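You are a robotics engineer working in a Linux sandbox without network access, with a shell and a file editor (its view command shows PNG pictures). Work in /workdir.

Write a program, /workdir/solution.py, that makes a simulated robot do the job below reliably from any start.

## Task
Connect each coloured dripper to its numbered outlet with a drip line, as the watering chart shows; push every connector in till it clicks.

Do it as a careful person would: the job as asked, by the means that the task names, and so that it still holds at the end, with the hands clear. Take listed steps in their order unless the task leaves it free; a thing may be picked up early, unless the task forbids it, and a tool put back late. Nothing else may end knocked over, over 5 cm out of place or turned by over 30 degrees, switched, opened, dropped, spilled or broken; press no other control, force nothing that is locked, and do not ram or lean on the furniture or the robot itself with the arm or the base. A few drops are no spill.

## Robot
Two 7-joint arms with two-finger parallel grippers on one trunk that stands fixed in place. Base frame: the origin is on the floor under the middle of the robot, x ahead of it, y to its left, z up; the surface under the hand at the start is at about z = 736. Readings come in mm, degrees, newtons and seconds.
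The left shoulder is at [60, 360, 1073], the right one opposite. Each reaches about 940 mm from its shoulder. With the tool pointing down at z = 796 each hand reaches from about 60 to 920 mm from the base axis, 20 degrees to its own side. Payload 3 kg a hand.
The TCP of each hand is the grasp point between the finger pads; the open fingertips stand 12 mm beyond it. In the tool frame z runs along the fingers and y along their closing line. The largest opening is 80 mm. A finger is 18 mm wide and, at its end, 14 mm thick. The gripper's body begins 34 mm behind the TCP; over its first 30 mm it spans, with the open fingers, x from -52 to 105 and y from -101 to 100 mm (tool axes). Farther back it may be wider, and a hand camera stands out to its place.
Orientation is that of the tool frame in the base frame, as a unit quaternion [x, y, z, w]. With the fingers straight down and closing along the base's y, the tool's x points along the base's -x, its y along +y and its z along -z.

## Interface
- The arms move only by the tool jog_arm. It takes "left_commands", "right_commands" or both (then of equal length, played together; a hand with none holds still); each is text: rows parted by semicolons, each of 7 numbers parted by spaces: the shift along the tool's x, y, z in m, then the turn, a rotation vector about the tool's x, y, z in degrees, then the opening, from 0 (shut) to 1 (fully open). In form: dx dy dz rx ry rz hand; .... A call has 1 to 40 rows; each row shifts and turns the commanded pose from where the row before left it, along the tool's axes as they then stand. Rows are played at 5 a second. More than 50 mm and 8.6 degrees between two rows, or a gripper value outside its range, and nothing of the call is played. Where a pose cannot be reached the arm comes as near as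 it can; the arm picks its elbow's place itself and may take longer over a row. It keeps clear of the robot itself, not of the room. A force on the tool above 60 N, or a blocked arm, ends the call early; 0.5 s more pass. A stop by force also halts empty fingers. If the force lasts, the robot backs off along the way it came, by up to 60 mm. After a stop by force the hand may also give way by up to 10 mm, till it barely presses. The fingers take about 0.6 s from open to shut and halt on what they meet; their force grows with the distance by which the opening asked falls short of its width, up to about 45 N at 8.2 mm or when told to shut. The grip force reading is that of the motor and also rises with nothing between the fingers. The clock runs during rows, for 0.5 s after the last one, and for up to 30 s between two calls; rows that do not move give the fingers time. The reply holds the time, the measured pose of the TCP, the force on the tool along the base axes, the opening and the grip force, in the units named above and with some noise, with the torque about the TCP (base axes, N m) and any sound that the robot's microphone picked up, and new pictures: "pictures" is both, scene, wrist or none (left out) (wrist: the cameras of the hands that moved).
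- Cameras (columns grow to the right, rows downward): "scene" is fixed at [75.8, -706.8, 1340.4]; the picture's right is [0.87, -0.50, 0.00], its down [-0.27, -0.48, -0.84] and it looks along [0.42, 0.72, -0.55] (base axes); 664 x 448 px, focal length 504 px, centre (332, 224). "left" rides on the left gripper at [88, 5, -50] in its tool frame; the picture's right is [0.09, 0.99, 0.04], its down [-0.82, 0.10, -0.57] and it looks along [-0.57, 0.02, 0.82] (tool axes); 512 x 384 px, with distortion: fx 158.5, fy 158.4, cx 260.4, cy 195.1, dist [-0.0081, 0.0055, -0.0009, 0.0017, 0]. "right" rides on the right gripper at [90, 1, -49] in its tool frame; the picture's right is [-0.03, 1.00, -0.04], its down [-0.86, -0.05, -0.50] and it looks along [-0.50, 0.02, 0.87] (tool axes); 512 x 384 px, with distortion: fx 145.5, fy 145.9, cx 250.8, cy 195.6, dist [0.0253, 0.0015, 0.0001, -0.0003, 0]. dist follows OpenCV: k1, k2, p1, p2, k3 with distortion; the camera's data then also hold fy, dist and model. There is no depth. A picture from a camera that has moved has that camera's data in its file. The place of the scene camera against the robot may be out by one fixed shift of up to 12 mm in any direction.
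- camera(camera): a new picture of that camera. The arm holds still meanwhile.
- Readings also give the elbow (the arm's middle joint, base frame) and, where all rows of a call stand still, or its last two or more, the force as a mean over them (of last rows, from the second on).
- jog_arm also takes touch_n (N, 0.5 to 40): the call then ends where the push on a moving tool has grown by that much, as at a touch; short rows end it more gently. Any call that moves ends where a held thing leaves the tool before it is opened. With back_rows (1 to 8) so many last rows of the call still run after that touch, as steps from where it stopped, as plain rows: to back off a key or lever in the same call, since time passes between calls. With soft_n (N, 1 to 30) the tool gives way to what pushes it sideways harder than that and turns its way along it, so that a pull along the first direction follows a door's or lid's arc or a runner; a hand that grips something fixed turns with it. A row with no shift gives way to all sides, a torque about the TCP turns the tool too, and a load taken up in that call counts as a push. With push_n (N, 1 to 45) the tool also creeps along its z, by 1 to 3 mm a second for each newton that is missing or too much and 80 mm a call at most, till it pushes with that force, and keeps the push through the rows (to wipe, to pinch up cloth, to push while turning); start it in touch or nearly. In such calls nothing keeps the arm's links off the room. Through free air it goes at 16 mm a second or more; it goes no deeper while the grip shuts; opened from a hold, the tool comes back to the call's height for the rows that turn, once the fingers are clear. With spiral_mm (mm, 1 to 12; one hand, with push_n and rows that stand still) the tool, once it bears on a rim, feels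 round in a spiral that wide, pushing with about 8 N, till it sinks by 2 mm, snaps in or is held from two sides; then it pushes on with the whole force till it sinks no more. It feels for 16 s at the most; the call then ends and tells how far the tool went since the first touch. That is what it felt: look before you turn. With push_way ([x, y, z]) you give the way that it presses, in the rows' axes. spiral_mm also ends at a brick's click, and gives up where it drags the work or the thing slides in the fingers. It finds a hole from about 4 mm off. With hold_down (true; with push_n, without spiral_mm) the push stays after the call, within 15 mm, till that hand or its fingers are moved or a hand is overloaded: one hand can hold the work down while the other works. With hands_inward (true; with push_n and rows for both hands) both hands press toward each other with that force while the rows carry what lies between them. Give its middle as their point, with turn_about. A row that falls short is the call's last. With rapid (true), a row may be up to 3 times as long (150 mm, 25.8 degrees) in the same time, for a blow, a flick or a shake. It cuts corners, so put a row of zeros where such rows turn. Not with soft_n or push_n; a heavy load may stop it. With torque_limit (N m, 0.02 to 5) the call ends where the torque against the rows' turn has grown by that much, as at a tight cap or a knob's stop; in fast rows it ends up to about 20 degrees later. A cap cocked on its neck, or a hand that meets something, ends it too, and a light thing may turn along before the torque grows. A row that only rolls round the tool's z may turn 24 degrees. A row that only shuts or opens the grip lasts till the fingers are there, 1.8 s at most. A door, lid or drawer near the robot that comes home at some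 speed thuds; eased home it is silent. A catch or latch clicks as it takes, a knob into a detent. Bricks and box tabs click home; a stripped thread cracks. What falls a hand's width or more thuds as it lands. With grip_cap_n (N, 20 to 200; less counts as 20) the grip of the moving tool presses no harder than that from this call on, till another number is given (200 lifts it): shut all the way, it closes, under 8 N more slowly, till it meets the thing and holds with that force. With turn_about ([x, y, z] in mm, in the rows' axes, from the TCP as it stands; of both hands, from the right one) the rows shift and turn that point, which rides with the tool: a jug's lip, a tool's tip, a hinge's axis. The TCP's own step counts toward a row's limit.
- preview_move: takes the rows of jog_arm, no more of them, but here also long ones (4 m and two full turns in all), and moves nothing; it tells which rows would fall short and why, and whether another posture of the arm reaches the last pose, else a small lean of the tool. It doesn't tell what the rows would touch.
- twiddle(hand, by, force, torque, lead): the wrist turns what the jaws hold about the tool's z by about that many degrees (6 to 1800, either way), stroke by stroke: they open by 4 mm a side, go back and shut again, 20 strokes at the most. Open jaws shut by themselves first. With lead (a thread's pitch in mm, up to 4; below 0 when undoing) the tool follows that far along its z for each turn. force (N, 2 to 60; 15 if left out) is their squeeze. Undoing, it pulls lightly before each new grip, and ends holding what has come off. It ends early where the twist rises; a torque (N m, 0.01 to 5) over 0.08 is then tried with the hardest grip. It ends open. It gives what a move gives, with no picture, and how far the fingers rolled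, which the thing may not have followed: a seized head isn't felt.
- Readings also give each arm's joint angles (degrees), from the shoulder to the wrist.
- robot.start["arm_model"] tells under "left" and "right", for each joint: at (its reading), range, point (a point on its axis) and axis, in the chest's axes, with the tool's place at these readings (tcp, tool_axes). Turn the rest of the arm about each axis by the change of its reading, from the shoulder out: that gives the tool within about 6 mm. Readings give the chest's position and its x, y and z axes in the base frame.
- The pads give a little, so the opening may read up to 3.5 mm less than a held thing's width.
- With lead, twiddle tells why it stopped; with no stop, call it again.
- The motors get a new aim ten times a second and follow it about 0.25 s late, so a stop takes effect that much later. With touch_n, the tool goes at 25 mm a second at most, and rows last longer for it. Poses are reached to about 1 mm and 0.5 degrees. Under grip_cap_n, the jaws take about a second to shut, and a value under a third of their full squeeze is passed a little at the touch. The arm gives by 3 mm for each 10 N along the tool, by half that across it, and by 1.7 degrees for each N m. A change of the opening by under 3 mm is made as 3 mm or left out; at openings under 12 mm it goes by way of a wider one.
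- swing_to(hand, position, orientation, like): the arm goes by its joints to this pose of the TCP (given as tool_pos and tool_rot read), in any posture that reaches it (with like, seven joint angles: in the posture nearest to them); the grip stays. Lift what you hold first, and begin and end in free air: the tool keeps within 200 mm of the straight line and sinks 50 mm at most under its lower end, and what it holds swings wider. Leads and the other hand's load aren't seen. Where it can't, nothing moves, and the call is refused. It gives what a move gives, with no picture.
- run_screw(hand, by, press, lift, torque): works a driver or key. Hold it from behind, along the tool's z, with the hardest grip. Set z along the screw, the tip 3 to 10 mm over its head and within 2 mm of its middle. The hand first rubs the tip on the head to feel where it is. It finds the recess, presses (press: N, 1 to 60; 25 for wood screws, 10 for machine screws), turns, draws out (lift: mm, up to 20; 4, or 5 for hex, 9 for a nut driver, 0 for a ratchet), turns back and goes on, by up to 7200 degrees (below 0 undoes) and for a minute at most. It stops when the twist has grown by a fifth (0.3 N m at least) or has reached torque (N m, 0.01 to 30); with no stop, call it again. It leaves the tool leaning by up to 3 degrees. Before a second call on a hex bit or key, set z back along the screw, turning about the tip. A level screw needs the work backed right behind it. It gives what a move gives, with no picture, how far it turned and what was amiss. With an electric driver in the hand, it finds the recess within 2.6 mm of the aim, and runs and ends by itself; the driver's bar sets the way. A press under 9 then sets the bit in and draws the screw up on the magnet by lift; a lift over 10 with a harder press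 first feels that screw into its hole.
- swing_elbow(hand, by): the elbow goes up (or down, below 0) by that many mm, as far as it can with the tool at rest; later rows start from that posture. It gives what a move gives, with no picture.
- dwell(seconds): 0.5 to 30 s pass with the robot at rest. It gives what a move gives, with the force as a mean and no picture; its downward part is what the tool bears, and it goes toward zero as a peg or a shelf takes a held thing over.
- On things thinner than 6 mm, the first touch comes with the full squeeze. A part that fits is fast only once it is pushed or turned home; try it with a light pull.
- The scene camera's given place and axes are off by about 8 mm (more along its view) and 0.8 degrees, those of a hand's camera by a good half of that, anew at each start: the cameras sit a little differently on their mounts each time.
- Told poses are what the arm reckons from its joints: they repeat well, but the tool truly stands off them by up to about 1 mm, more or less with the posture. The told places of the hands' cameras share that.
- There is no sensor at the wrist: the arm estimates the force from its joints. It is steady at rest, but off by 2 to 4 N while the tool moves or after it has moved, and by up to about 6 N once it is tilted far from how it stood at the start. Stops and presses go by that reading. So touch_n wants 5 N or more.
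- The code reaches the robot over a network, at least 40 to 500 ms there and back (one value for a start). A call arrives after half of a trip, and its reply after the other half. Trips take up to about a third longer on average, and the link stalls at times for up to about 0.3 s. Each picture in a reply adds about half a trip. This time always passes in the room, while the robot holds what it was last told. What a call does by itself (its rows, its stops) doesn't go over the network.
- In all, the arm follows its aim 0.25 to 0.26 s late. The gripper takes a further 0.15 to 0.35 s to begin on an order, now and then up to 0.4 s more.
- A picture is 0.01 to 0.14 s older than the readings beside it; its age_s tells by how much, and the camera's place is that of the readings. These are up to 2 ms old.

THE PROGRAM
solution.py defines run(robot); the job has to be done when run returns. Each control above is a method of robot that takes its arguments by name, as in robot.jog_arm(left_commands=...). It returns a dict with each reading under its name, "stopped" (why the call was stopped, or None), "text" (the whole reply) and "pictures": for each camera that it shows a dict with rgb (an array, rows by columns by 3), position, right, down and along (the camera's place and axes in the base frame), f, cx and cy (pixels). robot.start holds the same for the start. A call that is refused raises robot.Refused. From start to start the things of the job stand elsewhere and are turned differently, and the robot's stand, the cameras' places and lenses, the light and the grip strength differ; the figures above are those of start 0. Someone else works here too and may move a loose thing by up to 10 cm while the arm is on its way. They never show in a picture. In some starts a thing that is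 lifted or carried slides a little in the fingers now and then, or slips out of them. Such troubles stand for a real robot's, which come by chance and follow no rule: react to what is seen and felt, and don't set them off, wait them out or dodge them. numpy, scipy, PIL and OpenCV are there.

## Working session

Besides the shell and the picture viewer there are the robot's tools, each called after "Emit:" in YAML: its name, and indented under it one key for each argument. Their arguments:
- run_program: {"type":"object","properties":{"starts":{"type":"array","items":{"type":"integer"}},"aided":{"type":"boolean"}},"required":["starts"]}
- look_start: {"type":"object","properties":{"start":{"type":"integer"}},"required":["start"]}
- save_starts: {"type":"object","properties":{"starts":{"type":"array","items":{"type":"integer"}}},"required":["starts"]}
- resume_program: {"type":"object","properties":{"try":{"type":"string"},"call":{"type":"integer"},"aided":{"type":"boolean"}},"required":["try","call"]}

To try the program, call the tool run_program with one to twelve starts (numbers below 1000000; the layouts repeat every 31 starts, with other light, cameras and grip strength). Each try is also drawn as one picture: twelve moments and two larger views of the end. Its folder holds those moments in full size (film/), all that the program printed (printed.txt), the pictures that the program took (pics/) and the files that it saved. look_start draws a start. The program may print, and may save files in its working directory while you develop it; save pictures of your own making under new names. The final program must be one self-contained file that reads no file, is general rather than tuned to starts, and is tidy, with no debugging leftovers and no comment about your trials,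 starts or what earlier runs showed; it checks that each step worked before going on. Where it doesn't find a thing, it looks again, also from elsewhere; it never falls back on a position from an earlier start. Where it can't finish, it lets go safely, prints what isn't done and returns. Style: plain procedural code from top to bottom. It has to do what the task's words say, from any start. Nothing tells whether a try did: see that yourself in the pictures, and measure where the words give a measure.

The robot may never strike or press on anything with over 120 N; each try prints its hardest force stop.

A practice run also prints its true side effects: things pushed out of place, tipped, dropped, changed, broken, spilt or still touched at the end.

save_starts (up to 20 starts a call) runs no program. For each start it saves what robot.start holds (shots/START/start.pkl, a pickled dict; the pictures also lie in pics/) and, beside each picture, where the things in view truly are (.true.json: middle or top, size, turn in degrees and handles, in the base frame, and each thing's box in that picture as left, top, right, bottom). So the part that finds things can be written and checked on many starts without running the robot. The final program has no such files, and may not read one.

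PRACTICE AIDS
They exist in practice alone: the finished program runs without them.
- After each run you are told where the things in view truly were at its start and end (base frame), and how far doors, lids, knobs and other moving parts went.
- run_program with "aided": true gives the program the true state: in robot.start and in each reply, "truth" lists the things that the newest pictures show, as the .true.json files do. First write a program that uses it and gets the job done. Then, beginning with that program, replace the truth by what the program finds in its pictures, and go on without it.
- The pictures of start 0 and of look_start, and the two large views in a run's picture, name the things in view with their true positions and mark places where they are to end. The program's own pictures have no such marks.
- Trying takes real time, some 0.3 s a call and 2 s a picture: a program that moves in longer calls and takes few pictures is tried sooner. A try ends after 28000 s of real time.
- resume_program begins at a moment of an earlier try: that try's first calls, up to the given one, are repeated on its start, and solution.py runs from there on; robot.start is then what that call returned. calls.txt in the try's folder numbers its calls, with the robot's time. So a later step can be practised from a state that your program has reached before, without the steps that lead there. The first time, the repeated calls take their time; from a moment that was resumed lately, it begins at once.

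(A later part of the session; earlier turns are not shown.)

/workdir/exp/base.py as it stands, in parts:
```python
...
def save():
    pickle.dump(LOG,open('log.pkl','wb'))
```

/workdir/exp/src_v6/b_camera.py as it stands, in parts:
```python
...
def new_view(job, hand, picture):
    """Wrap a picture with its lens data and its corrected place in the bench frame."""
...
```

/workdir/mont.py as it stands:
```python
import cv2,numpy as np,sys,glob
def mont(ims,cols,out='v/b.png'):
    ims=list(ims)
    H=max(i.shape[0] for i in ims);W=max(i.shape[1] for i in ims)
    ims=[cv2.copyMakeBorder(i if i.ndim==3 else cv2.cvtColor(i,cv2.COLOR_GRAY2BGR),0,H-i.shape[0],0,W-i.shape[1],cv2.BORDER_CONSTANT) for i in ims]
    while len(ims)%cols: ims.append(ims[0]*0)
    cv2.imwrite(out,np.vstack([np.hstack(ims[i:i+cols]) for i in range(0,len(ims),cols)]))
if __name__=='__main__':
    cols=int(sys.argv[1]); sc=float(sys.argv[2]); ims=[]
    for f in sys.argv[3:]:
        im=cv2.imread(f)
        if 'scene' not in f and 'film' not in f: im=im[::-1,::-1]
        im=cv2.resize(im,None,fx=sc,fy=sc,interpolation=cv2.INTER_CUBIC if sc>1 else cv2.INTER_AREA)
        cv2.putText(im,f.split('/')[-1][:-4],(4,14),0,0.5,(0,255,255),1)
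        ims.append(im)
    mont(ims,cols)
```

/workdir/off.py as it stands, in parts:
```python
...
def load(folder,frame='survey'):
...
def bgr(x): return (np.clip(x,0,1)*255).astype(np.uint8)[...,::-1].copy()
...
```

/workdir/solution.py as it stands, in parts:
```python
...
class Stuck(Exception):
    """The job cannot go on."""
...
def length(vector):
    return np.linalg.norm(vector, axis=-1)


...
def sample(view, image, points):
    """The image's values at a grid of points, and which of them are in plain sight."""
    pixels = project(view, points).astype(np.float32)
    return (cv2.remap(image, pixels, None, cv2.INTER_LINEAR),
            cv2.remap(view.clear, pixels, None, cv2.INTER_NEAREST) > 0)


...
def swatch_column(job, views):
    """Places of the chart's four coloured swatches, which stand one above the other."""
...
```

```bash
cd /workdir && cat src/b_camera.py && cat runs/034_start328/pics/019_left.json && python3 -c "
from PIL import Image
ims=[Image.open(f'runs/034_start328/pics/{n}.png') for n in ('019_left','019_right','028_left','028_right')]
W=Image.new('RGB',(1024,768))
for k,i in enumerate(ims): W.paste(i,(512*(k%2),384*(k//2)))
W=W.resize((1536,1152),Image.LANCZOS);W.save('/tmp/c328.png')
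"; cat off.py; cat src/zz_debug.py; cat build.sh
```

```text
# ---------------------------------------------------------------- the hands' cameras

def new_view(job, hand, picture):
    """Wrap a picture with its lens data and its corrected place in the bench frame."""
    lens = np.array([[picture["f"], 0, picture["cx"]],
                     [0, picture.get("fy", picture["f"]), picture["cy"]], [0, 0, 1]], float)
    told = (np.array(picture["position"], float),
            np.stack([picture["right"], picture["down"], picture["along"]], 1))
    view = SimpleNamespace(hand=hand, rgb=np.asarray(picture["rgb"], np.float32) / 255, lens=lens,
                           dist=np.array(picture.get("dist", np.zeros(5)), float), told=told,
                           tool=read_pose(job.reading, hand), opening=job.reading[hand + "_opening"])
    height, width = view.rgb.shape[:2]
    corners = sight_lines(view, list(itertools.product((0, width), (0, height))))
    view.field = min(length(corners[:, :2]).max() ** 2, 6)
    place_view(job, view)
    view.clear = clear_of_fingers(job, view)
    return view


def place_view(job, view):
    mount = job.mount[view.hand]
    eye, axes = to_bench(job, view.told)
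    view.eye = eye + axes @ mount[:3]
    view.axes = turned(axes, mount[3:])


def snap(job, hand):
    """The view of a hand's camera now, from the last reply if that brought one."""
    picture = (job.reading.get("pictures") or {}).pop(hand, None)
    return new_view(job, hand, picture or job.robot.camera(camera=hand)["pictures"][hand])


def look_from(job, poses):
    move(job, {hand: [pose] for hand, pose in poses.items()}, look=True)
    return [snap(job, hand) for hand in poses]


def project(view, points):
    """Pixels of these points; those outside the lens's field land far off the picture."""
    local = (np.asarray(points, float) - view.eye) @ view.axes
    depth = np.maximum(local[..., 2], 1.0)
    x, y = local[..., 0] / depth, local[..., 1] / depth
    k1, k2, p1, p2, k3 = view.dist
    r2 = x * x + y * y
    bulge = 1 + r2 * (k1 + r2 * (k2 + r2 * k3))
    u = np.where(r2 < view.field, x * bulge + 2 * p1 * x * y + p2 * (r2 + 2 * x * x), np.clip(2 * x, -9, 9))
    v = np.where(r2 < view.field, y * bulge + 2 * p2 * x * y + p1 * (r2 + 2 * y * y), np.clip(2 * y, -9, 9))
    return np.stack([view.lens[0, 0] * u + view.lens[0, 2], view.lens[1, 1] * v + view.lens[1, 2]], -1)


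def sight_lines(view, pixels):
    """Directions of these pixels in the camera's own axes."""
    flat = cv2.undistortPointsIter(np.asarray(pixels, float).reshape(-1, 1, 2), view.lens, view.dist,
                                   None, None, (cv2.TERM_CRITERIA_COUNT, 30, 0))[:, 0]
    return np.c_[flat, np.ones(len(flat))]


def meeting_point(eyes, rays):
    """The point nearest to all these rays, and its largest distance from one of them."""
    across = np.eye(3) - unit(rays)[:, :, None] * unit(rays)[:, None, :]
    point = np.linalg.lstsq(across.sum(0), np.einsum("nij,nj->i", across, eyes), rcond=None)[0]
    return point, length(np.einsum("nij,nj->ni", across, point - eyes)).max()


def at_height(view, lines, height):
    """Where sight lines meet the level plane of that height."""
    rays = lines @ view.axes.T
    return view.eye + rays * ((height - view.eye[2]) / np.minimum(rays[:, 2], -1e-3))[:, None]


def sample(view, image, points):
    """The image's values at a grid of points, and which of them are in plain sight."""
    pixels = project(view, points).astype(np.float32)
    return (cv2.remap(image, pixels, None, cv2.INTER_LINEAR),
            cv2.remap(view.clear, pixels, None, cv2.INTER_NEAREST) > 0)


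def grid(xs, ys, zs):
    """Points of a plane: one of the three is a number, the others are ranges."""
    return np.squeeze(np.stack(np.meshgrid(xs, ys, zs, indexing="ij"), -1)).astype(float)


def blur(image, sigma):
    return cv2.GaussianBlur(image, (0, 0), sigma)


def clear_of_fingers(job, view):
    """Mask of the pixels that the camera's own hand does not cover."""
    place, axes = to_bench(job, view.tool)
    half = view.opening / 2
    boxes = [((-14, 14), (side * (half - 7), side * (half + 19)), (-14, 17)) for side in (1, -1)]
    boxes += [((-15, 15), (side * (half - 5), side * (half + 31)), (-34, -12)) for side in (1, -1)]
    boxes.append(((-20, 22), (-101, 101), (-50, -30)))
    mask = np.zeros(view.rgb.shape[:2], np.uint8)
    mask[3:-3, 3:-3] = 1
    for box in boxes:
        corners = project(view, place + np.array(list(itertools.product(*box))) @ axes.T)
        cv2.fillConvexPoly(mask, cv2.convexHull(corners.astype(np.int32)), 0)
    return mask


def balance_white(job, views, bench_points):
    """Take each camera's colour cast from the grey bench top."""
    for hand in HANDS:
        seen = [sample(v, v.rgb, bench_points) for v in views if v.hand == hand]
        grey = np.median(np.concatenate([colours[ok] for colours, ok in seen]), 0)
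        job.gain[hand] = grey.mean() / grey


def hsv_of(job, view):
    return cv2.cvtColor(blur(view.rgb, 0.6) * job.gain[view.hand], cv2.COLOR_RGB2HSV)


def hue_gap(hue, other):
    return np.abs((hue - other + 180) % 360 - 180)


def colour_blobs(job, view):
    """Patches in the drippers' colours, as (name, middle pixel, number of pixels)."""
    hsv = hsv_of(job, view)
    blobs = []
    for name, hue in HUES.items():
        spread = 13 if name in ("red", "yellow") else 28
        mask = (hue_gap(hsv[..., 0], hue) < spread) & (hsv[..., 2] > 0.12)
        mask &= hsv[..., 1] > (0.53 if name == "red" else 0.45)
        count, _, stats, middles = cv2.connectedComponentsWithStats(mask.astype(np.uint8))
        blobs += [(name, middles[k], stats[k, 4]) for k in range(1, count) if stats[k, 4] > 12]
    return blobs


def match_grain(views, points, search):
    """Pair up patches of the bench's grain between views, as (view, view, lines, lines)."""
    half, reach = 20, 20 + search
    flats = []
    for view in views:
        grey, ok = sample(view, np.log(view.rgb.mean(2) + 0.02), points)
        grain = np.clip(blur(grey, 1.5) - blur(grey, 7), -0.04, 0.04)
        flats.append((view, grain, cv2.erode(ok.astype(np.uint8), np.ones((2 * half + 9,) * 2))))
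    spots = list(itertools.product(*(range(reach, n - reach, 28) for n in points.shape[:2])))
    matches = []
    for (one, grain, ok), (two, grain_two, ok_two) in itertools.combinations(flats, 2):
        pairs = []
        for r, c in spots:
            if not (ok[r, c] and ok_two[r, c]):
                continue
            score = cv2.matchTemplate(grain_two[r - reach:r + reach + 1, c - reach:c + reach + 1],
                                      grain[r - half:r + half + 1, c - half:c + half + 1],
                                      cv2.TM_CCOEFF_NORMED)
            i, j = np.unravel_index(score.argmax(), score.shape)
            if score[i, j] > 0.6 and 0 < min(i, j) and max(i, j) < 2 * search:
                fine = [(s[0] - s[2]) / (2 * (s[0] + s[2] - 2 * s[1]) - 1e-9)
                        for s in (score[i - 1:i + 2, j], score[i, j - 1:j + 2])]
                pairs.append((points[r, c], points[r, c] + [i + fine[0] - search, j + fine[1] - search, 0]))
        if pairs:
            first, second = zip(*pairs)
            matches.append((one, two, sight_lines(one, project(one, first)),
                            sight_lines(two, project(two, second))))
    return matches


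def fit_mount(job, hand, views, middle):
    """Correct a camera's place on its hand so that its views agree; give the bench's height."""
    def mismatch(values):
        job.mount[hand] = values[:6]
        for view in views:
            place_view(job, view)
        gaps = [at_height(one, a, values[6]) - at_height(two, b, values[6]) for one, two, a, b in matches]
        return np.concatenate(gaps)[:, :2].ravel()

    values = np.zeros(7)
    for search in (28, 8, 3):
        points = grid(np.arange(-250 - search, -5 + search), middle + np.arange(-300, 300), values[6])
        matches = match_grain(views, points, search)
        if not matches:
            return None
        values = least_squares(mismatch, values, loss="cauchy", f_scale=search / 8).x
        gaps = np.abs(mismatch(values))
    trace("mount", hand, values, len(gaps), np.median(gaps))
    return values[6] if len(gaps) > 300 and np.median(gaps) < 0.7 else None


{"position": [457.0, 83.8, 968.9], "right": [0.453, 0.8894, -0.0604], "down": [0.4536, -0.1716, 0.8745], "along": [0.7674, -0.4236, -0.4813], "f": 178.3, "cx": 251.4, "cy": 191.2, "fy": 178.5, "dist": [-0.0183, 0.0098, 0.0011, 0.0026, 0], "model": "radial", "age_s": 0.042}import pickle,glob,sys,os
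import numpy as np, cv2
from types import SimpleNamespace
np.set_printoptions(precision=1,suppress=True,linewidth=200)
SRC=[f for f in sorted(glob.glob('src/[a-y]_*.py'))]
for f in SRC: exec(compile(open(f).read(),f,'exec'),globals())
def trace(*a): print(*a)
def mark(*a): pass
from mont import mont
def load(folder,frame='survey'):
    log=pickle.load(open(folder+'/log.pkl','rb'))
    marks={}
    for k,r in log:
        if k=='mark': marks[r[0]]=r[1]
    job=SimpleNamespace(**marks[frame])
    groups={};cur=[];truth={}
    n=-1
    for k,r in log:
        if k=='mark': groups.setdefault(r[0],[]).extend(cur);cur=[];continue
        n+=1
        if 'left_tool_pos' in r: job.reading=r
        for c,p in r['pictures'].items():
            if c=='scene': continue
            v=new_view(job,c,dict(p,rgb=cv2.imdecode(p['rgb'],1))); v.call=n; v.truth=r.get('truth'); v.reading=job.reading; cur.append(v)
    groups['end']=cur
    return job,groups,log
def bgr(x): return (np.clip(x,0,1)*255).astype(np.uint8)[...,::-1].copy()
def load9(s):
    job,g,log=load(f'runs/009_start{s}')
    holes=holes_in_row(job,g['ports'])
    row=[h[0] for h in holes]
    rebase(job,row[-5]*[1,1,0],row[0]-row[-1])
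    for k in g:
        for v in g[k]: place_view(job,v)
    return job,g,log
def true_conns(job,truths):
    out={}
    for tr in truths:
        lines=[t for t in tr or [] if t['name']=='drip line']
        for t in tr or []:
            if t['name']=='line connector':
                c=np.array(t['centre']); a=None
                best=[np.array(k) for l in lines for k in l.get('corners',[]) if 17<length(np.array(k)-c)<24]
                y=np.radians(t['yaw']+90); a=np.array([np.cos(y),np.sin(y),0.])
                out[tuple(c)]=((c-job.origin)@job.axes,a@job.axes,t['tilt'])
    return list(out.values())
def draw_conn(v,cs,scale=1):
    im=bgr(v.rgb)
    if scale!=1: im=cv2.resize(im,None,fx=scale,fy=scale,interpolation=cv2.INTER_CUBIC)
    for c in cs:
        b=unit(np.cross(c.axis,UP)); u=np.cross(b,c.axis); a=np.linspace(0,2*np.pi,24)
        ring=np.cos(a)[:,None]*b+np.sin(a)[:,None]*u
        for (s0,s1,r),col in zip(CONNECTOR,((255,0,0),(255,255,0),(0,255,0))):
            p=project(v,np.r_[c.centre+s0*c.axis+r*ring,c.centre+s1*c.axis+r*ring])
            if np.abs(p).max()>900: continue
            h=cv2.convexHull((((p+0.5)*scale-0.5)*16).astype(np.int32))
            cv2.polylines(im,[h],True,col,1,cv2.LINE_AA,4)
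    return im
def crop_conn(v,c,size=160,cs=None,mm=45):
    p=project(v,c.centre); d=(c.centre-v.eye)@v.axes[:,2]; half=mm*v.lens[0,0]/d; sc=size/2/half
    im=draw_conn(v,cs or [c],sc); return cv2.getRectSubPix(im,(size,size),tuple(map(float,(p+.5)*sc)))[::-1,::-1].copy()
def load_views(folder):
    """job (last mark) and dict call -> view, list of (call,name) marks"""
    log=pickle.load(open(folder+'/log.pkl','rb'))
    job=SimpleNamespace(**[r[1] for k,r in log if k=='mark'][-1])
    V={};marks=[];n=-1;R=[]
    for k,r in log:
        if k=='mark': marks.append((n,r[0],r[1]));continue
        n+=1;R.append(r)
    class Lazy(dict):
        def __missing__(s,n):
            m=n
            while 'left_tool_pos' not in R[m]: m-=1
            job.reading=R[m]
            c,p=[(c,p) for c,p in R[n]['pictures'].items() if c!='scene'][0]
            s[n]=new_view(job,c,dict(p,rgb=cv2.imdecode(p['rgb'],1))); s[n].call=n; s[n].truth=R[n].get('truth'); return s[n]
    return job,Lazy(),marks,R


import pickle as _pickle, copy as _copy, time as _time, sys as _sys, traceback as _tb
_LOG=[]; _OUT=[]
def _fmt(a):
    if isinstance(a,(float,np.floating)): return f"{a:.2f}"
    if isinstance(a,np.ndarray): return np.array2string(a,precision=1,suppress_small=True,max_line_width=250)
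    if isinstance(a,(list,tuple)): return '('+' '.join(_fmt(x) for x in a)+')'
    return str(a)
def trace(*a):
    t=[r['time'] for k,r in _LOG if k=='reply' and 'time' in r]
    s=f"#{sum(k=='reply' for k,r in _LOG)-1} t{t[-1] if t else 0} "+' '.join(_fmt(x) for x in a)
    if _LOG: _OUT.append(s)
    else: print(s)
    if a[0]=='MISHAP' and sum('MISHAP' in l for l in _OUT)>=_MAXM: raise Stuck('debug: too many mishaps')
    if a[0]=='=====' and sum('=====' in l for l in _OUT)>_MAXL: raise Stuck('debug: enough lines')
_MAXM=14; _MAXL=99
def force(job,hand): return np.array(job.reading[hand+"_wrist_force"],float)@job.axes
def true_near(job,hand,spot):
    r=job.robot.camera(camera=hand)
    T=[(np.array(t['centre'])-job.origin)@job.axes for t in r.get('truth') or [] if t['name']=='line connector']
    return [t for t in T if t[2]>25 and t[0]<-30]
def true_offset(job,connector):
    T=[(np.array(t['centre'])-job.origin)@job.axes for t in job.reading.get('truth') or [] if t['name']=='line connector']
    T=[t-connector.centre for t in T if length(t-connector.centre)<25]
    return ('TRUE',min(T,key=length)) if T else ''
def mark(job,name):
    _LOG.append(('mark',(name,{k:_copy.deepcopy(v) for k,v in vars(job).items() if k not in ('robot','reading','views')})))
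class _Spy:
    def __init__(s,robot): s._r=robot; s.start=robot.start; s.Refused=robot.Refused; s._keep(robot.start,'start',{})
    def _keep(s,r,name,kw):
        d=dict(r); d['call']=(name,kw); d['pictures']={c:dict(p,rgb=cv2.imencode('.png',np.asarray(p['rgb']))[1]) for c,p in (r.get('pictures') or {}).items()}
        d['who']=[f.name for f in _tb.extract_stack()[-9:-2]]
        _LOG.append(('reply',d))
        odd=[l.replace('out of reach, approached as far as the arm can','OOR')[:100] for l in r['text'].split('\n') if not l.startswith(('left_','right_','chest','time','left joints','right joints','taken','stops so far','every row')) and not (l.startswith('hardest press') and any(l in o for o in _OUT))]
        if odd and name!='swing_elbow': trace('   ..',[w for w in d['who'] if w not in ('move','play')][-2:],odd)
    def __getattr__(s,name):
        def f(**kw):
            r=getattr(s._r,name)(**kw); s._keep(r,name,kw); return r
        return f
_run=run
def run(robot):
    t=_time.time(); c=_time.process_time()
    try: _run(_Spy(robot))
    finally:
        trace('real',_time.time()-t,'cpu',_time.process_time()-c,'pics',sum(len(r['pictures']) for k,r in _LOG if k=='reply'))
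        _pickle.dump(_LOG,open('log.pkl','wb')); open('trace.txt','w').write('\n'.join(_OUT)+'\n')
#!/bin/sh
cd /workdir && cat src/[a-y]_*.py src/zz_debug.py > solution.py && python3 -c "import solution" && (python3 -m pyflakes solution.py 2>/dev/null; true)
```

View /tmp/c328.png

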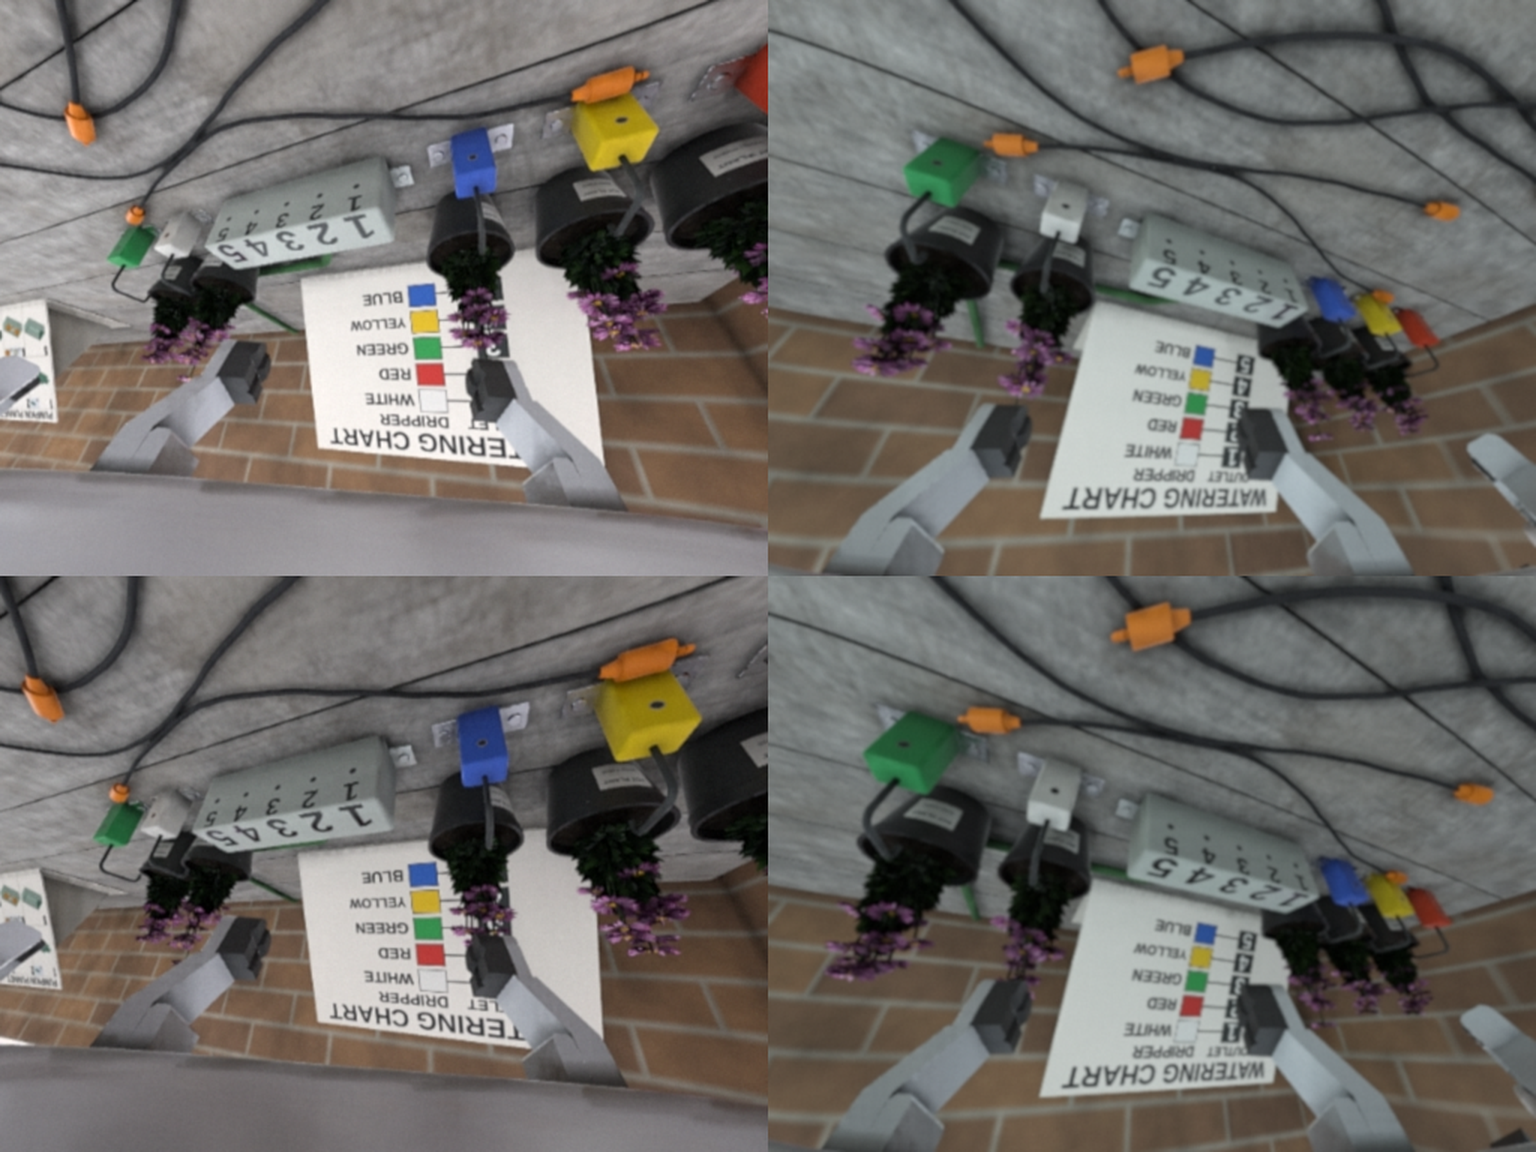

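```bash
cd /workdir && ./build.sh && cat >> solution.py <<'EOF'

def clear_row(job):
    print("CHART", job.chart)
    raise Stuck("experiment: opening stages only")
def park(job, hand): pass
EOF
python3 -c "import solution"; ls -d runs/*/log.pkl | wc -l; grep -h " chart " runs/*/trace.txt | cut -c1-140 | awk '{$1="";$2="";print}' | sort | uniq -c | sort -k4 | head -90
```

```text
93
      1   chart {-1: (0.073, 32), 4: (0.347, 32)}
      1   chart {-1: (0.074, 32), 4: (0.321, 32)}
      1   chart {-1: (0.074, 32), 4: (0.33, 32)}
      1   chart {-1: (0.076, 32), 4: (0.257, 32)}
      1   chart {-1: (0.076, 32), 4: (0.351, 32)}
      1   chart {-1: (0.079, 32), 4: (0.354, 32)}
      1   chart {-1: (0.079, 32), 4: (0.374, 32)}
      1   chart {-1: (0.082, 32), 4: (0.354, 32)}
      1   chart {-1: (0.083, 32), 4: (0.271, 32)}
      1   chart {-1: (0.083, 32), 4: (0.284, 32)}
      1   chart {-1: (0.083, 32), 4: (0.311, 32)}
      1   chart {-1: (0.083, 32), 4: (0.315, 32)}
      1   chart {-1: (0.083, 32), 4: (0.335, 32)}
      1   chart {-1: (0.085, 32), 4: (0.353, 32)}
      1   chart {-1: (0.086, 32), 4: (0.287, 32)}
      1   chart {-1: (0.086, 32), 4: (0.364, 32)}
      1   chart {-1: (0.086, 32), 4: (0.365, 32)}
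      1   chart {-1: (0.086, 32), 4: (0.384, 32)}
      1   chart {-1: (0.087, 32), 4: (0.378, 32)}
      1   chart {-1: (0.091, 32), 4: (0.282, 32)}
      1   chart {-1: (0.091, 32), 4: (0.316, 32)}
      1   chart {-1: (0.092, 32), 4: (0.237, 32)}
      1   chart {-1: (0.092, 32), 4: (0.385, 32)}
      1   chart {-1: (0.093, 32), 4: (0.273, 32)}
      1   chart {-1: (0.093, 32), 4: (0.387, 32)}
      1   chart {-1: (0.094, 32), 4: (0.355, 32)}
      1   chart {-1: (0.094, 32), 4: (0.389, 32)}
      1   chart {-1: (0.095, 32), 4: (0.383, 32)}
      1   chart {-1: (0.097, 32), 4: (0.387, 32)}
      1   chart {-1: (0.098, 32), 4: (0.39, 32)}
      1   chart {-1: (0.099, 32), 4: (0.333, 32)}
      1   chart {-1: (0.1, 32), 4: (0.36, 32)}
      1   chart {-1: (0.102, 32), 4: (0.295, 32)}
      1   chart {-1: (0.105, 32), 4: (0.286, 32)}
      1   chart {-1: (0.105, 32), 4: (0.364, 32)}
      1   chart {-1: (0.106, 32), 4: (0.269, 32)}
      1   chart {-1: (0.106, 32), 4: (0.294, 32)}
      1   chart {-1: (0.107, 30), 4: (0.304, 32)}
      1   chart {-1: (0.107, 32), 4: (0.281, 32)}
      1   chart {-1: (0.109, 32), 4: (0.393, 32)}
      1   chart {-1: (0.112, 32), 4: (0.321, 32)}
      1   chart {-1: (0.113, 32), 4: (0.366, 32)}
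      1   chart {-1: (0.117, 32), 4: (0.29, 32)}
      1   chart {-1: (0.145, 32), 4: (0.32, 32)}
      1   chart {-1: (0.168, 32), 4: (0.425, 32)}
      1   chart {-1: (0.233, 32), 4: (0.395, 32)}
      1   chart {-1: np.float64(0.04358027573334088), 4: np.float64(0.24226730451320724)} (0 1 2 3) [-18.8 2.2 -33.2]
      1   chart {-1: np.float64(0.04737381047376515), 4: np.float64(0.2435036229104329)} (0 1 2 3) [-18.3 2.4 -32.9]
      1   chart {-1: np.float64(0.048123478970918177), 4: np.float64(0.25697865243410334)} (0 1 2 3) [-20.6 -1.2 -35.2]
      1   chart {-1: np.float64(0.04931853174357521), 4: np.float64(0.25449519155124406)} (0 1 2 3) [-20.7 -1.3 -35.6]
      1   chart {-1: np.float64(0.051935723979885225), 4: np.float64(0.24916166405318346)} (0 1 2 3) [-18.5 2.3 -32.9]
      1   chart {-1: np.float64(0.0521104942106834), 4: np.float64(0.2557509377431382)} (0 1 2 3) [-18.6 2.3 -32.9]
      1   chart {-1: np.float64(0.06018223398392602), 4: np.float64(0.28341431416506496)} (0 1 2 3) [-22. -0.6 -37.6]
      1   chart {-1: np.float64(0.061095339377333684), 4: np.float64(0.28248111510182194)} (0 1 2 3) [-21.8 -0.6 -37.6]
      1   chart {-1: np.float64(0.06240184456204945), 4: np.float64(0.2798885525554464)} (0 1 2 3) [-20.8 -0.5 -36.7]
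      1   chart {-1: np.float64(0.06407329823093556), 4: np.float64(0.2789484312898033)} (0 1 2 3) [-20. -0.1 -35. ]
      1   chart {-1: np.float64(0.06836433119270378), 4: np.float64(0.25350929243037873)} (0 1 2 3) [-19. -2.7 -34.7]
      1   chart {-1: np.float64(0.06848639158127268), 4: np.float64(0.2832824879532649)} (0 1 2 3) [-20.9 -0.4 -36.5]
      1   chart {-1: np.float64(0.06926250583007676), 4: np.float64(0.27190697193109553)} (0 1 2 3) [-19.8 0.1 -34.9]
      1   chart {-1: np.float64(0.07003206229971175), 4: np.float64(0.2821959803114663)} (0 1 2 3) [-20.8 -0.2 -36.7]
      1   chart {-1: np.float64(0.07327446871528365), 4: np.float64(0.31722700008724497)} (0 1 2 3) [-20.8 -0.3 -35.8]
      1   chart {-1: np.float64(0.08020526227888682), 4: np.float64(0.24698538695932729)} (0 1 2 3) [-19.5 -0.4 -33. ]
      1   chart {-1: np.float64(0.14892468179654086), 4: np.float64(0.3027260893133622)} (0 1 2 3) [-21.5 -0.4 -37.3]
      1   chart {-1: np.float64(0.15095269812462625), 4: np.float64(0.29941697567210396)} (0 1 2 3) [-21.6 -0.4 -37.2]
      1   chart {-1: np.float64(0.16292786014203378), 4: np.float64(0.29317767170925974)} (0 1 2 3) [-21.6 -0.4 -37.3]
```

Emit:
run_program:
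  starts: [328]
  aided: true

```text
start 328: the program ran to its end; ended at 55 s after 22 calls; force stops 0; side effects: none; picture: runs/035_start328/film.png
truly, at the start (base frame, mm): drip line middle [403.0, 21.0, 735.0]; line connector middle [431.0, 287.0, 739.0], turned -11.0 degrees; line connector middle [450.0, -237.0, 743.0], turned -157.0 degrees; drip line middle [422.0, -120.0, 735.0]; line connector middle [367.0, 135.0, 739.0], turned 6.0 degrees; line connector middle [362.0, -359.0, 739.0], turned 153.0 degrees; drip line middle [384.0, -73.0, 734.0]; line connector middle [428.0, 192.0, 739.0], turned 175.0 degrees; line connector middle [329.0, -336.0, 739.0], turned -5.0 degrees; drip line middle [487.0, -170.0, 734.0]; line connector middle [478.0, 96.0, 739.0], turned 4.0 degrees; line connector middle [413.0, -415.0, 739.0], turned 140.0 degrees; drip line middle [546.0, -76.0, 734.0]; line connector middle [614.0, 181.0, 739.0], turned -7.0 degrees; line connector middle [537.0, -338.0, 739.0], turned -168.0 degrees; potted aster middle [724.0, 168.0, 819.0], turned -106.0 degrees
truly, at the end (base frame, mm): drip line middle [403.0, 21.0, 735.0]; line connector middle [450.0, -237.0, 743.0], turned -157.0 degrees; drip line middle [422.0, -120.0, 735.0]; line connector middle [367.0, 135.0, 739.0], turned 6.0 degrees; line connector middle [362.0, -359.0, 739.0], turned 153.0 degrees; drip line middle [384.0, -73.0, 734.0]; drip line middle [487.0, -170.0, 734.0]; line connector middle [478.0, 96.0, 739.0], turned 4.0 degrees; line connector middle [413.0, -415.0, 739.0], turned 140.0 degrees; drip line middle [546.0, -76.0, 734.0]; line connector middle [614.0, 181.0, 739.0], turned -7.0 degrees; line connector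 middle [537.0, -338.0, 739.0], turned -168.0 degrees; potted aster middle [707.0, 58.0, 828.0], turned -144.0 degrees; potted aster middle [724.0, 168.0, 819.0], turned -106.0 degrees; potted aster middle [661.0, -289.0, 833.0], turned -104.0 degrees; potted aster middle [728.0, 272.0, 818.0], turned -81.0 degrees
Cannot go on: the watering chart could not be read
Not connected: red, yellow, green, blue, white
```

```bash
cd /workdir && python3 final.py; cut -c1-220 runs/035_start328/trace.txt; cat > chartset.py <<'EOF'
exec(open('off.py').read())
import re
out={}
for f in sorted(glob.glob('runs/*/log.pkl')):
    try: log=pickle.load(open(f,'rb'))
    except Exception as e: continue
    m=[r[1] for k,r in log if k=='mark' and r[0]=='ports']
    if not m: continue
    job=SimpleNamespace(**m[0]); V=[]
    for k,r in log:
        if k=='reply' and 'read_chart' in r.get('who',[]):
            job.reading=r
            for c,p in r['pictures'].items():
                if c!='scene':
                    v=new_view(job,c,dict(p,rgb=cv2.imdecode(p['rgb'],1))); v.rgb=(v.rgb*255+.5).astype(np.uint8); V.append(v)
    job.reading=None
    if V: out[int(re.search(r'start(\d+)',f).group(1))]=(job,V,f)
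pickle.dump(out,open('/tmp/chartset.pkl','wb'))
print({s:len(v[1]) for s,v in out.items()})
EOF
python3 chartset.py
```

```text
1639 lines; long: [] []
#8 t19.2 mount left [-0.8  4.3 -7.5  0.   0.3 -0.1 -8.4] 3366 0.20
#8 t19.2 mount right [ 5.  -0.3 -6.2  0.2  0.2  0.3 -7.8] 3912 0.27
#13 t32.9 ports [ 585.7 -101.8  731.9] ([  0.  384.4  39.4] [  0.  284.7  39.2] [  0.  184.6  39.4] [ 0.  80.  39.2] [ 0.  40.  39.2] [ 0.   0.  39.1] [  0.  -39.9  39.2] [  0.  -79.8  39.2] [   0.  -184.8   39. ] [   0.
#16 t40.7 chart {-1: (0.541, 8), 4: (0.356, 32)}
#19 t47.5 chart {-1: (0.293, 10), 4: (0.403, 32)}
#22 t54.5 chart {-1: (0.324, 10), 4: (0.382, 32)}
#22 t54.5 real 36.88 cpu 6.18 pics 47Traceback (most recent call last):
  File "/workdir/chartset.py", line 7, in <module>
    m=[r[1] for k,r in log if k=='mark' and r[0]=='ports']
                ^^^
ValueError: too many values to unpack (expected 2)
```

```bash
cd /workdir && sed -i 's/^    m=\[r\[1\]/    if not isinstance(log,list) or len(log[0])!=2: continue\n    m=[r[1]/' chartset.py && python3 chartset.py; sed -n 1,200p src/a_motion.py
```

```text
{0: 6, 20: 6, 5: 6, 8: 6, 9: 6, 13: 6, 19: 6, 36: 6, 39: 6, 44: 6, 47: 6, 43: 6, 56: 6, 91: 6, 33: 6, 34: 6, 35: 6, 42: 6, 52: 6, 53: 6, 32: 6, 37: 6, 38: 6, 40: 6, 41: 6, 65: 6, 122: 6, 31: 6, 45: 6, 46: 6, 48: 6, 49: 12, 50: 6, 75: 6, 51: 6, 54: 6, 55: 6, 57: 6, 58: 6, 59: 6, 61: 6, 82: 6, 63: 6, 88: 6, 103: 6, 113: 6, 127: 6, 143: 6, 151: 6, 79: 6, 96: 6, 97: 6, 328: 18}
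"""Connect each coloured dripper to its outlet on the watering chart with a drip line.

Places are in mm in the bench frame: the origin lies on the bench top under the middle
outlet, x points into the ports, y runs along their row to the left, and z is up.
A pose is a pair (place, 3 x 3 matrix of the tool's axes).
"""
import contextlib
import itertools
from types import SimpleNamespace

import cv2
import numpy as np
from scipy import ndimage
from scipy.optimize import least_squares
from scipy.spatial.transform import Rotation

HANDS = ("left", "right")
SIDE = {"left": 1, "right": -1}
OTHER = {"left": "right", "right": "left"}
UP = np.array([0.0, 0.0, 1.0])
AHEAD = np.array([1.0, 0.0, 0.0])
WIDE = 80.0                     # largest opening of the fingers
ROUGH_BENCH_HEIGHT = 740.0      # only a first guess: the cameras measure it
HUES = {"red": 0, "yellow": 51, "green": 135, "blue": 222}
COLOURS = (*HUES, "white")


class Stuck(Exception):
    """The job cannot go on."""


class Mishap(Exception):
    """A step did not work and has to be tried afresh."""


# ---------------------------------------------------------------- moving the hands

def unit(vector):
    return vector / np.linalg.norm(vector, axis=-1, keepdims=True)


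def length(vector):
    return np.linalg.norm(vector, axis=-1)


def attitude(yaw=0.0, pitch=0.0, roll=0.0):
    """Tool axes: fingers down, camera on the near side; pitch swings the fingers ahead."""
    turn = Rotation.from_euler("ZXY", [yaw, roll, -pitch], degrees=True)
    return turn.as_matrix() @ np.diag([-1.0, 1.0, -1.0])


def at(x, y, z, yaw=0.0, pitch=0.0, roll=0.0):
    return np.array([x, y, z], float), attitude(yaw, pitch, roll)


def shifted(pose, shift):
    return pose[0] + shift, pose[1]


def read_pose(reading, hand):
    """Measured pose of a tool in the base frame."""
    return (np.array(reading[hand + "_tool_pos"], float),
            Rotation.from_quat(reading[hand + "_tool_rot"]).as_matrix())


def to_bench(job, pose):
    return (pose[0] - job.origin) @ job.axes, job.axes.T @ pose[1]


def tool_pose(job, hand):
    return to_bench(job, read_pose(job.reading, hand))


def aimed_pose(job, hand):
    return to_bench(job, job.aim[hand])


def turn_between(axes, other):
    return np.degrees(Rotation.from_matrix(axes.T @ other).as_rotvec())


def turned(axes, turn):
    return axes @ Rotation.from_rotvec(np.radians(turn)).as_matrix()


def play(job, rows, **options):
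    """Play rows (shift in mm, turn in degrees) for each hand and keep track of its aim."""
    commands = {}
    for hand, own in rows.items():
        numbers = [[*(row[:3] / 1000), *row[3:], job.opening[hand] / WIDE] for row in own]
        commands[hand + "_commands"] = "; ".join(" ".join(f"{v:.6f}" for v in n) for n in numbers)
    reply = job.reading = job.robot.jog_arm(**commands, **options)
    job.clicks += "snap" in str(reply.get("heard"))
    cut_short = reply["stopped"] or "out of reach" in reply["text"] or "push_n" in options
    for hand in rows:
        place, axes = job.aim[hand]
        for row in rows[hand]:
            place = place + axes @ row[:3]
            axes = turned(axes, row[3:])
        measured, trust = read_pose(reply, hand), 1.0 if cut_short else 0.5
        job.aim[hand] = (place + trust * (measured[0] - place), turned(axes, trust * turn_between(axes, measured[1])))
    return reply


def raise_elbow(job, hand):
    job.reading = job.robot.swing_elbow(hand=hand, by=400)


def beyond_row(job, place):
    """How far a place lies beyond the row's left end, where a wall closes off the bench."""
    return place[1] - job.row_end["left"]


def move(job, ways, step=40.0, turn=8.0, look=False, **options):
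    """Take each hand through its list of poses; tell whether all of them arrived.

    Near the wall the left arm goes in short stages, and its elbow is brought in between them.
    """
    rows = {hand: [] for hand in ways}
    here = {hand: aimed_pose(job, hand) for hand in ways}
    for goals in zip(*ways.values()):
        goals = dict(zip(ways, goals))
        legs = {h: (goals[h][0] - here[h][0], turn_between(here[h][1], goals[h][1])) for h in ways}
        count = int(max(max(length(s) / step, length(t) / turn) for s, t in legs.values())) + 1
        for hand, (shift, rotation) in legs.items():
            for k in range(count):
                rows[hand].append(np.r_[shift @ turned(here[hand][1], rotation * k / count), rotation] / count)
        here = goals
    for own in rows.values():
        own.append(np.zeros(6))
    near_wall = "left" in ways and job.ports and any(
        beyond_row(job, place) > -150 for place, _ in (tool_pose(job, "left"), *ways["left"]))
    total, batch = len(own), 3 if near_wall and step >= 10 else 40
    for first in range(0, total, batch):
        if near_wall and beyond_row(job, (job.reading["left_elbow"] - job.origin) @ job.axes) > 55:
            raise_elbow(job, "left")
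        if look and first + batch >= total:
            options["pictures"] = "wrist"
        reply = play(job, {hand: own[first:first + batch] for hand, own in rows.items()}, **options)
        if reply["stopped"] or "out of reach" in reply["text"]:
            break
    return not reply["stopped"] and all(
        length(tool_pose(job, h)[0] - here[h][0]) < 6
        and length(turn_between(tool_pose(job, h)[1], here[h][1])) < 3 for h in ways)


def set_fingers(job, hand, opening, **options):
    job.opening[hand] = opening
    play(job, {hand: [np.zeros(6)] * 2}, **options)
```

```bash
cd /workdir && ls -la /tmp/chartset.pkl && cmp solution.py exp/final_v1.py && echo same && cat > chartview.py <<'EOF'
exec(open('off.py').read())
D=pickle.load(open('/tmp/chartset.pkl','rb'))
rowsim=[]
for s in (328,49,0):
    job,V,f=D[s]
    for v in V: v.rgb=v.rgb.astype(np.float32)/255
    sw=swatch_column(job,[v for v in V if abs(v.eye[1])<200]); print(s,{k:v.round() for k,v in sw.items()})
    P=np.array(sorted(sw.values(),key=lambda p:-p[2])); step=(P[-1]-P[0])/3
    ac,dn=np.meshgrid(np.arange(3.5,-4.5,-0.05),np.arange(-3,5,0.05))
    pts=P[0]+dn[...,None]*step+ac[...,None]*[0,length(step),0]
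    ims=[]
    for v in V:
        c,ok=sample(v,v.rgb,pts); im=bgr(c*np.where(ok[...,None],1,[1,.5,.5])); cv2.putText(im,f"{v.hand[0]} {v.eye[1]:.0f} {v.eye[2]:.0f}",(60,155),0,.4,(255,0,0)); ims.append(im)
    while len(ims)%6: ims.append(ims[0]*0)
    for k in range(0,len(ims),6): rowsim.append(np.hstack(ims[k:k+6]))
cv2.imwrite('/tmp/chartflat.png',cv2.resize(np.vstack(rowsim),None,fx=1.3,fy=1.3))
EOF
python3 chartview.py; grep -n "def roomy_pitch" -A14 src/*.py | cut -d- -f3- 
```

```text
-rw-r--r-- 1 agent agent 264621229 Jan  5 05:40 /tmp/chartset.pkl
same
328 {'blue': array([220.,  99.,  48.]), 'yellow': array([240.,  98.,  84.]), 'red': array([282.,  97., 156.]), 'green': array([261.,  98., 120.])}
49 {'blue': array([220., 100.,  47.]), 'yellow': array([241., 100.,  84.]), 'red': array([283.,  99., 156.]), 'green': array([262.,  99., 120.])}
0 {'blue': array([230.,  -2.,  49.]), 'yellow': array([251.,  -1.,  86.]), 'red': array([293.,  -1., 159.]), 'green': array([273.,  -1., 122.])}
src/e_room.py:70:def roomy_pitch(job, hand, x, aside=0.0):
    """The largest pitch that keeps the wrist, which is that far aside, well ahead of the shoulder."""
    ahead = np.sqrt(max(WRIST_ROOM ** 2 - aside ** 2, TRUNK_ROOM ** 2))
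    return np.degrees(np.arcsin(np.clip((x - shoulder(job, hand)[0] - ahead) / WRIST_BEHIND, -0.45, 0.75)))


def leaning(yaw, lean):
    """Tool axes for that yaw, with the fingers then swung toward the ports."""
    return Rotation.from_euler("y", -lean, degrees=True).as_matrix() @ attitude(yaw)


def easy(job, hand, x, y, z=CARRY_HEIGHT, outward=35):
    """A pose that is easy on the arm; unless told, the hand points a little outward."""
    return np.array([x, y, z], float), leaning(outward * SIDE[hand], min(roomy_pitch(job, hand, x), 0))
```

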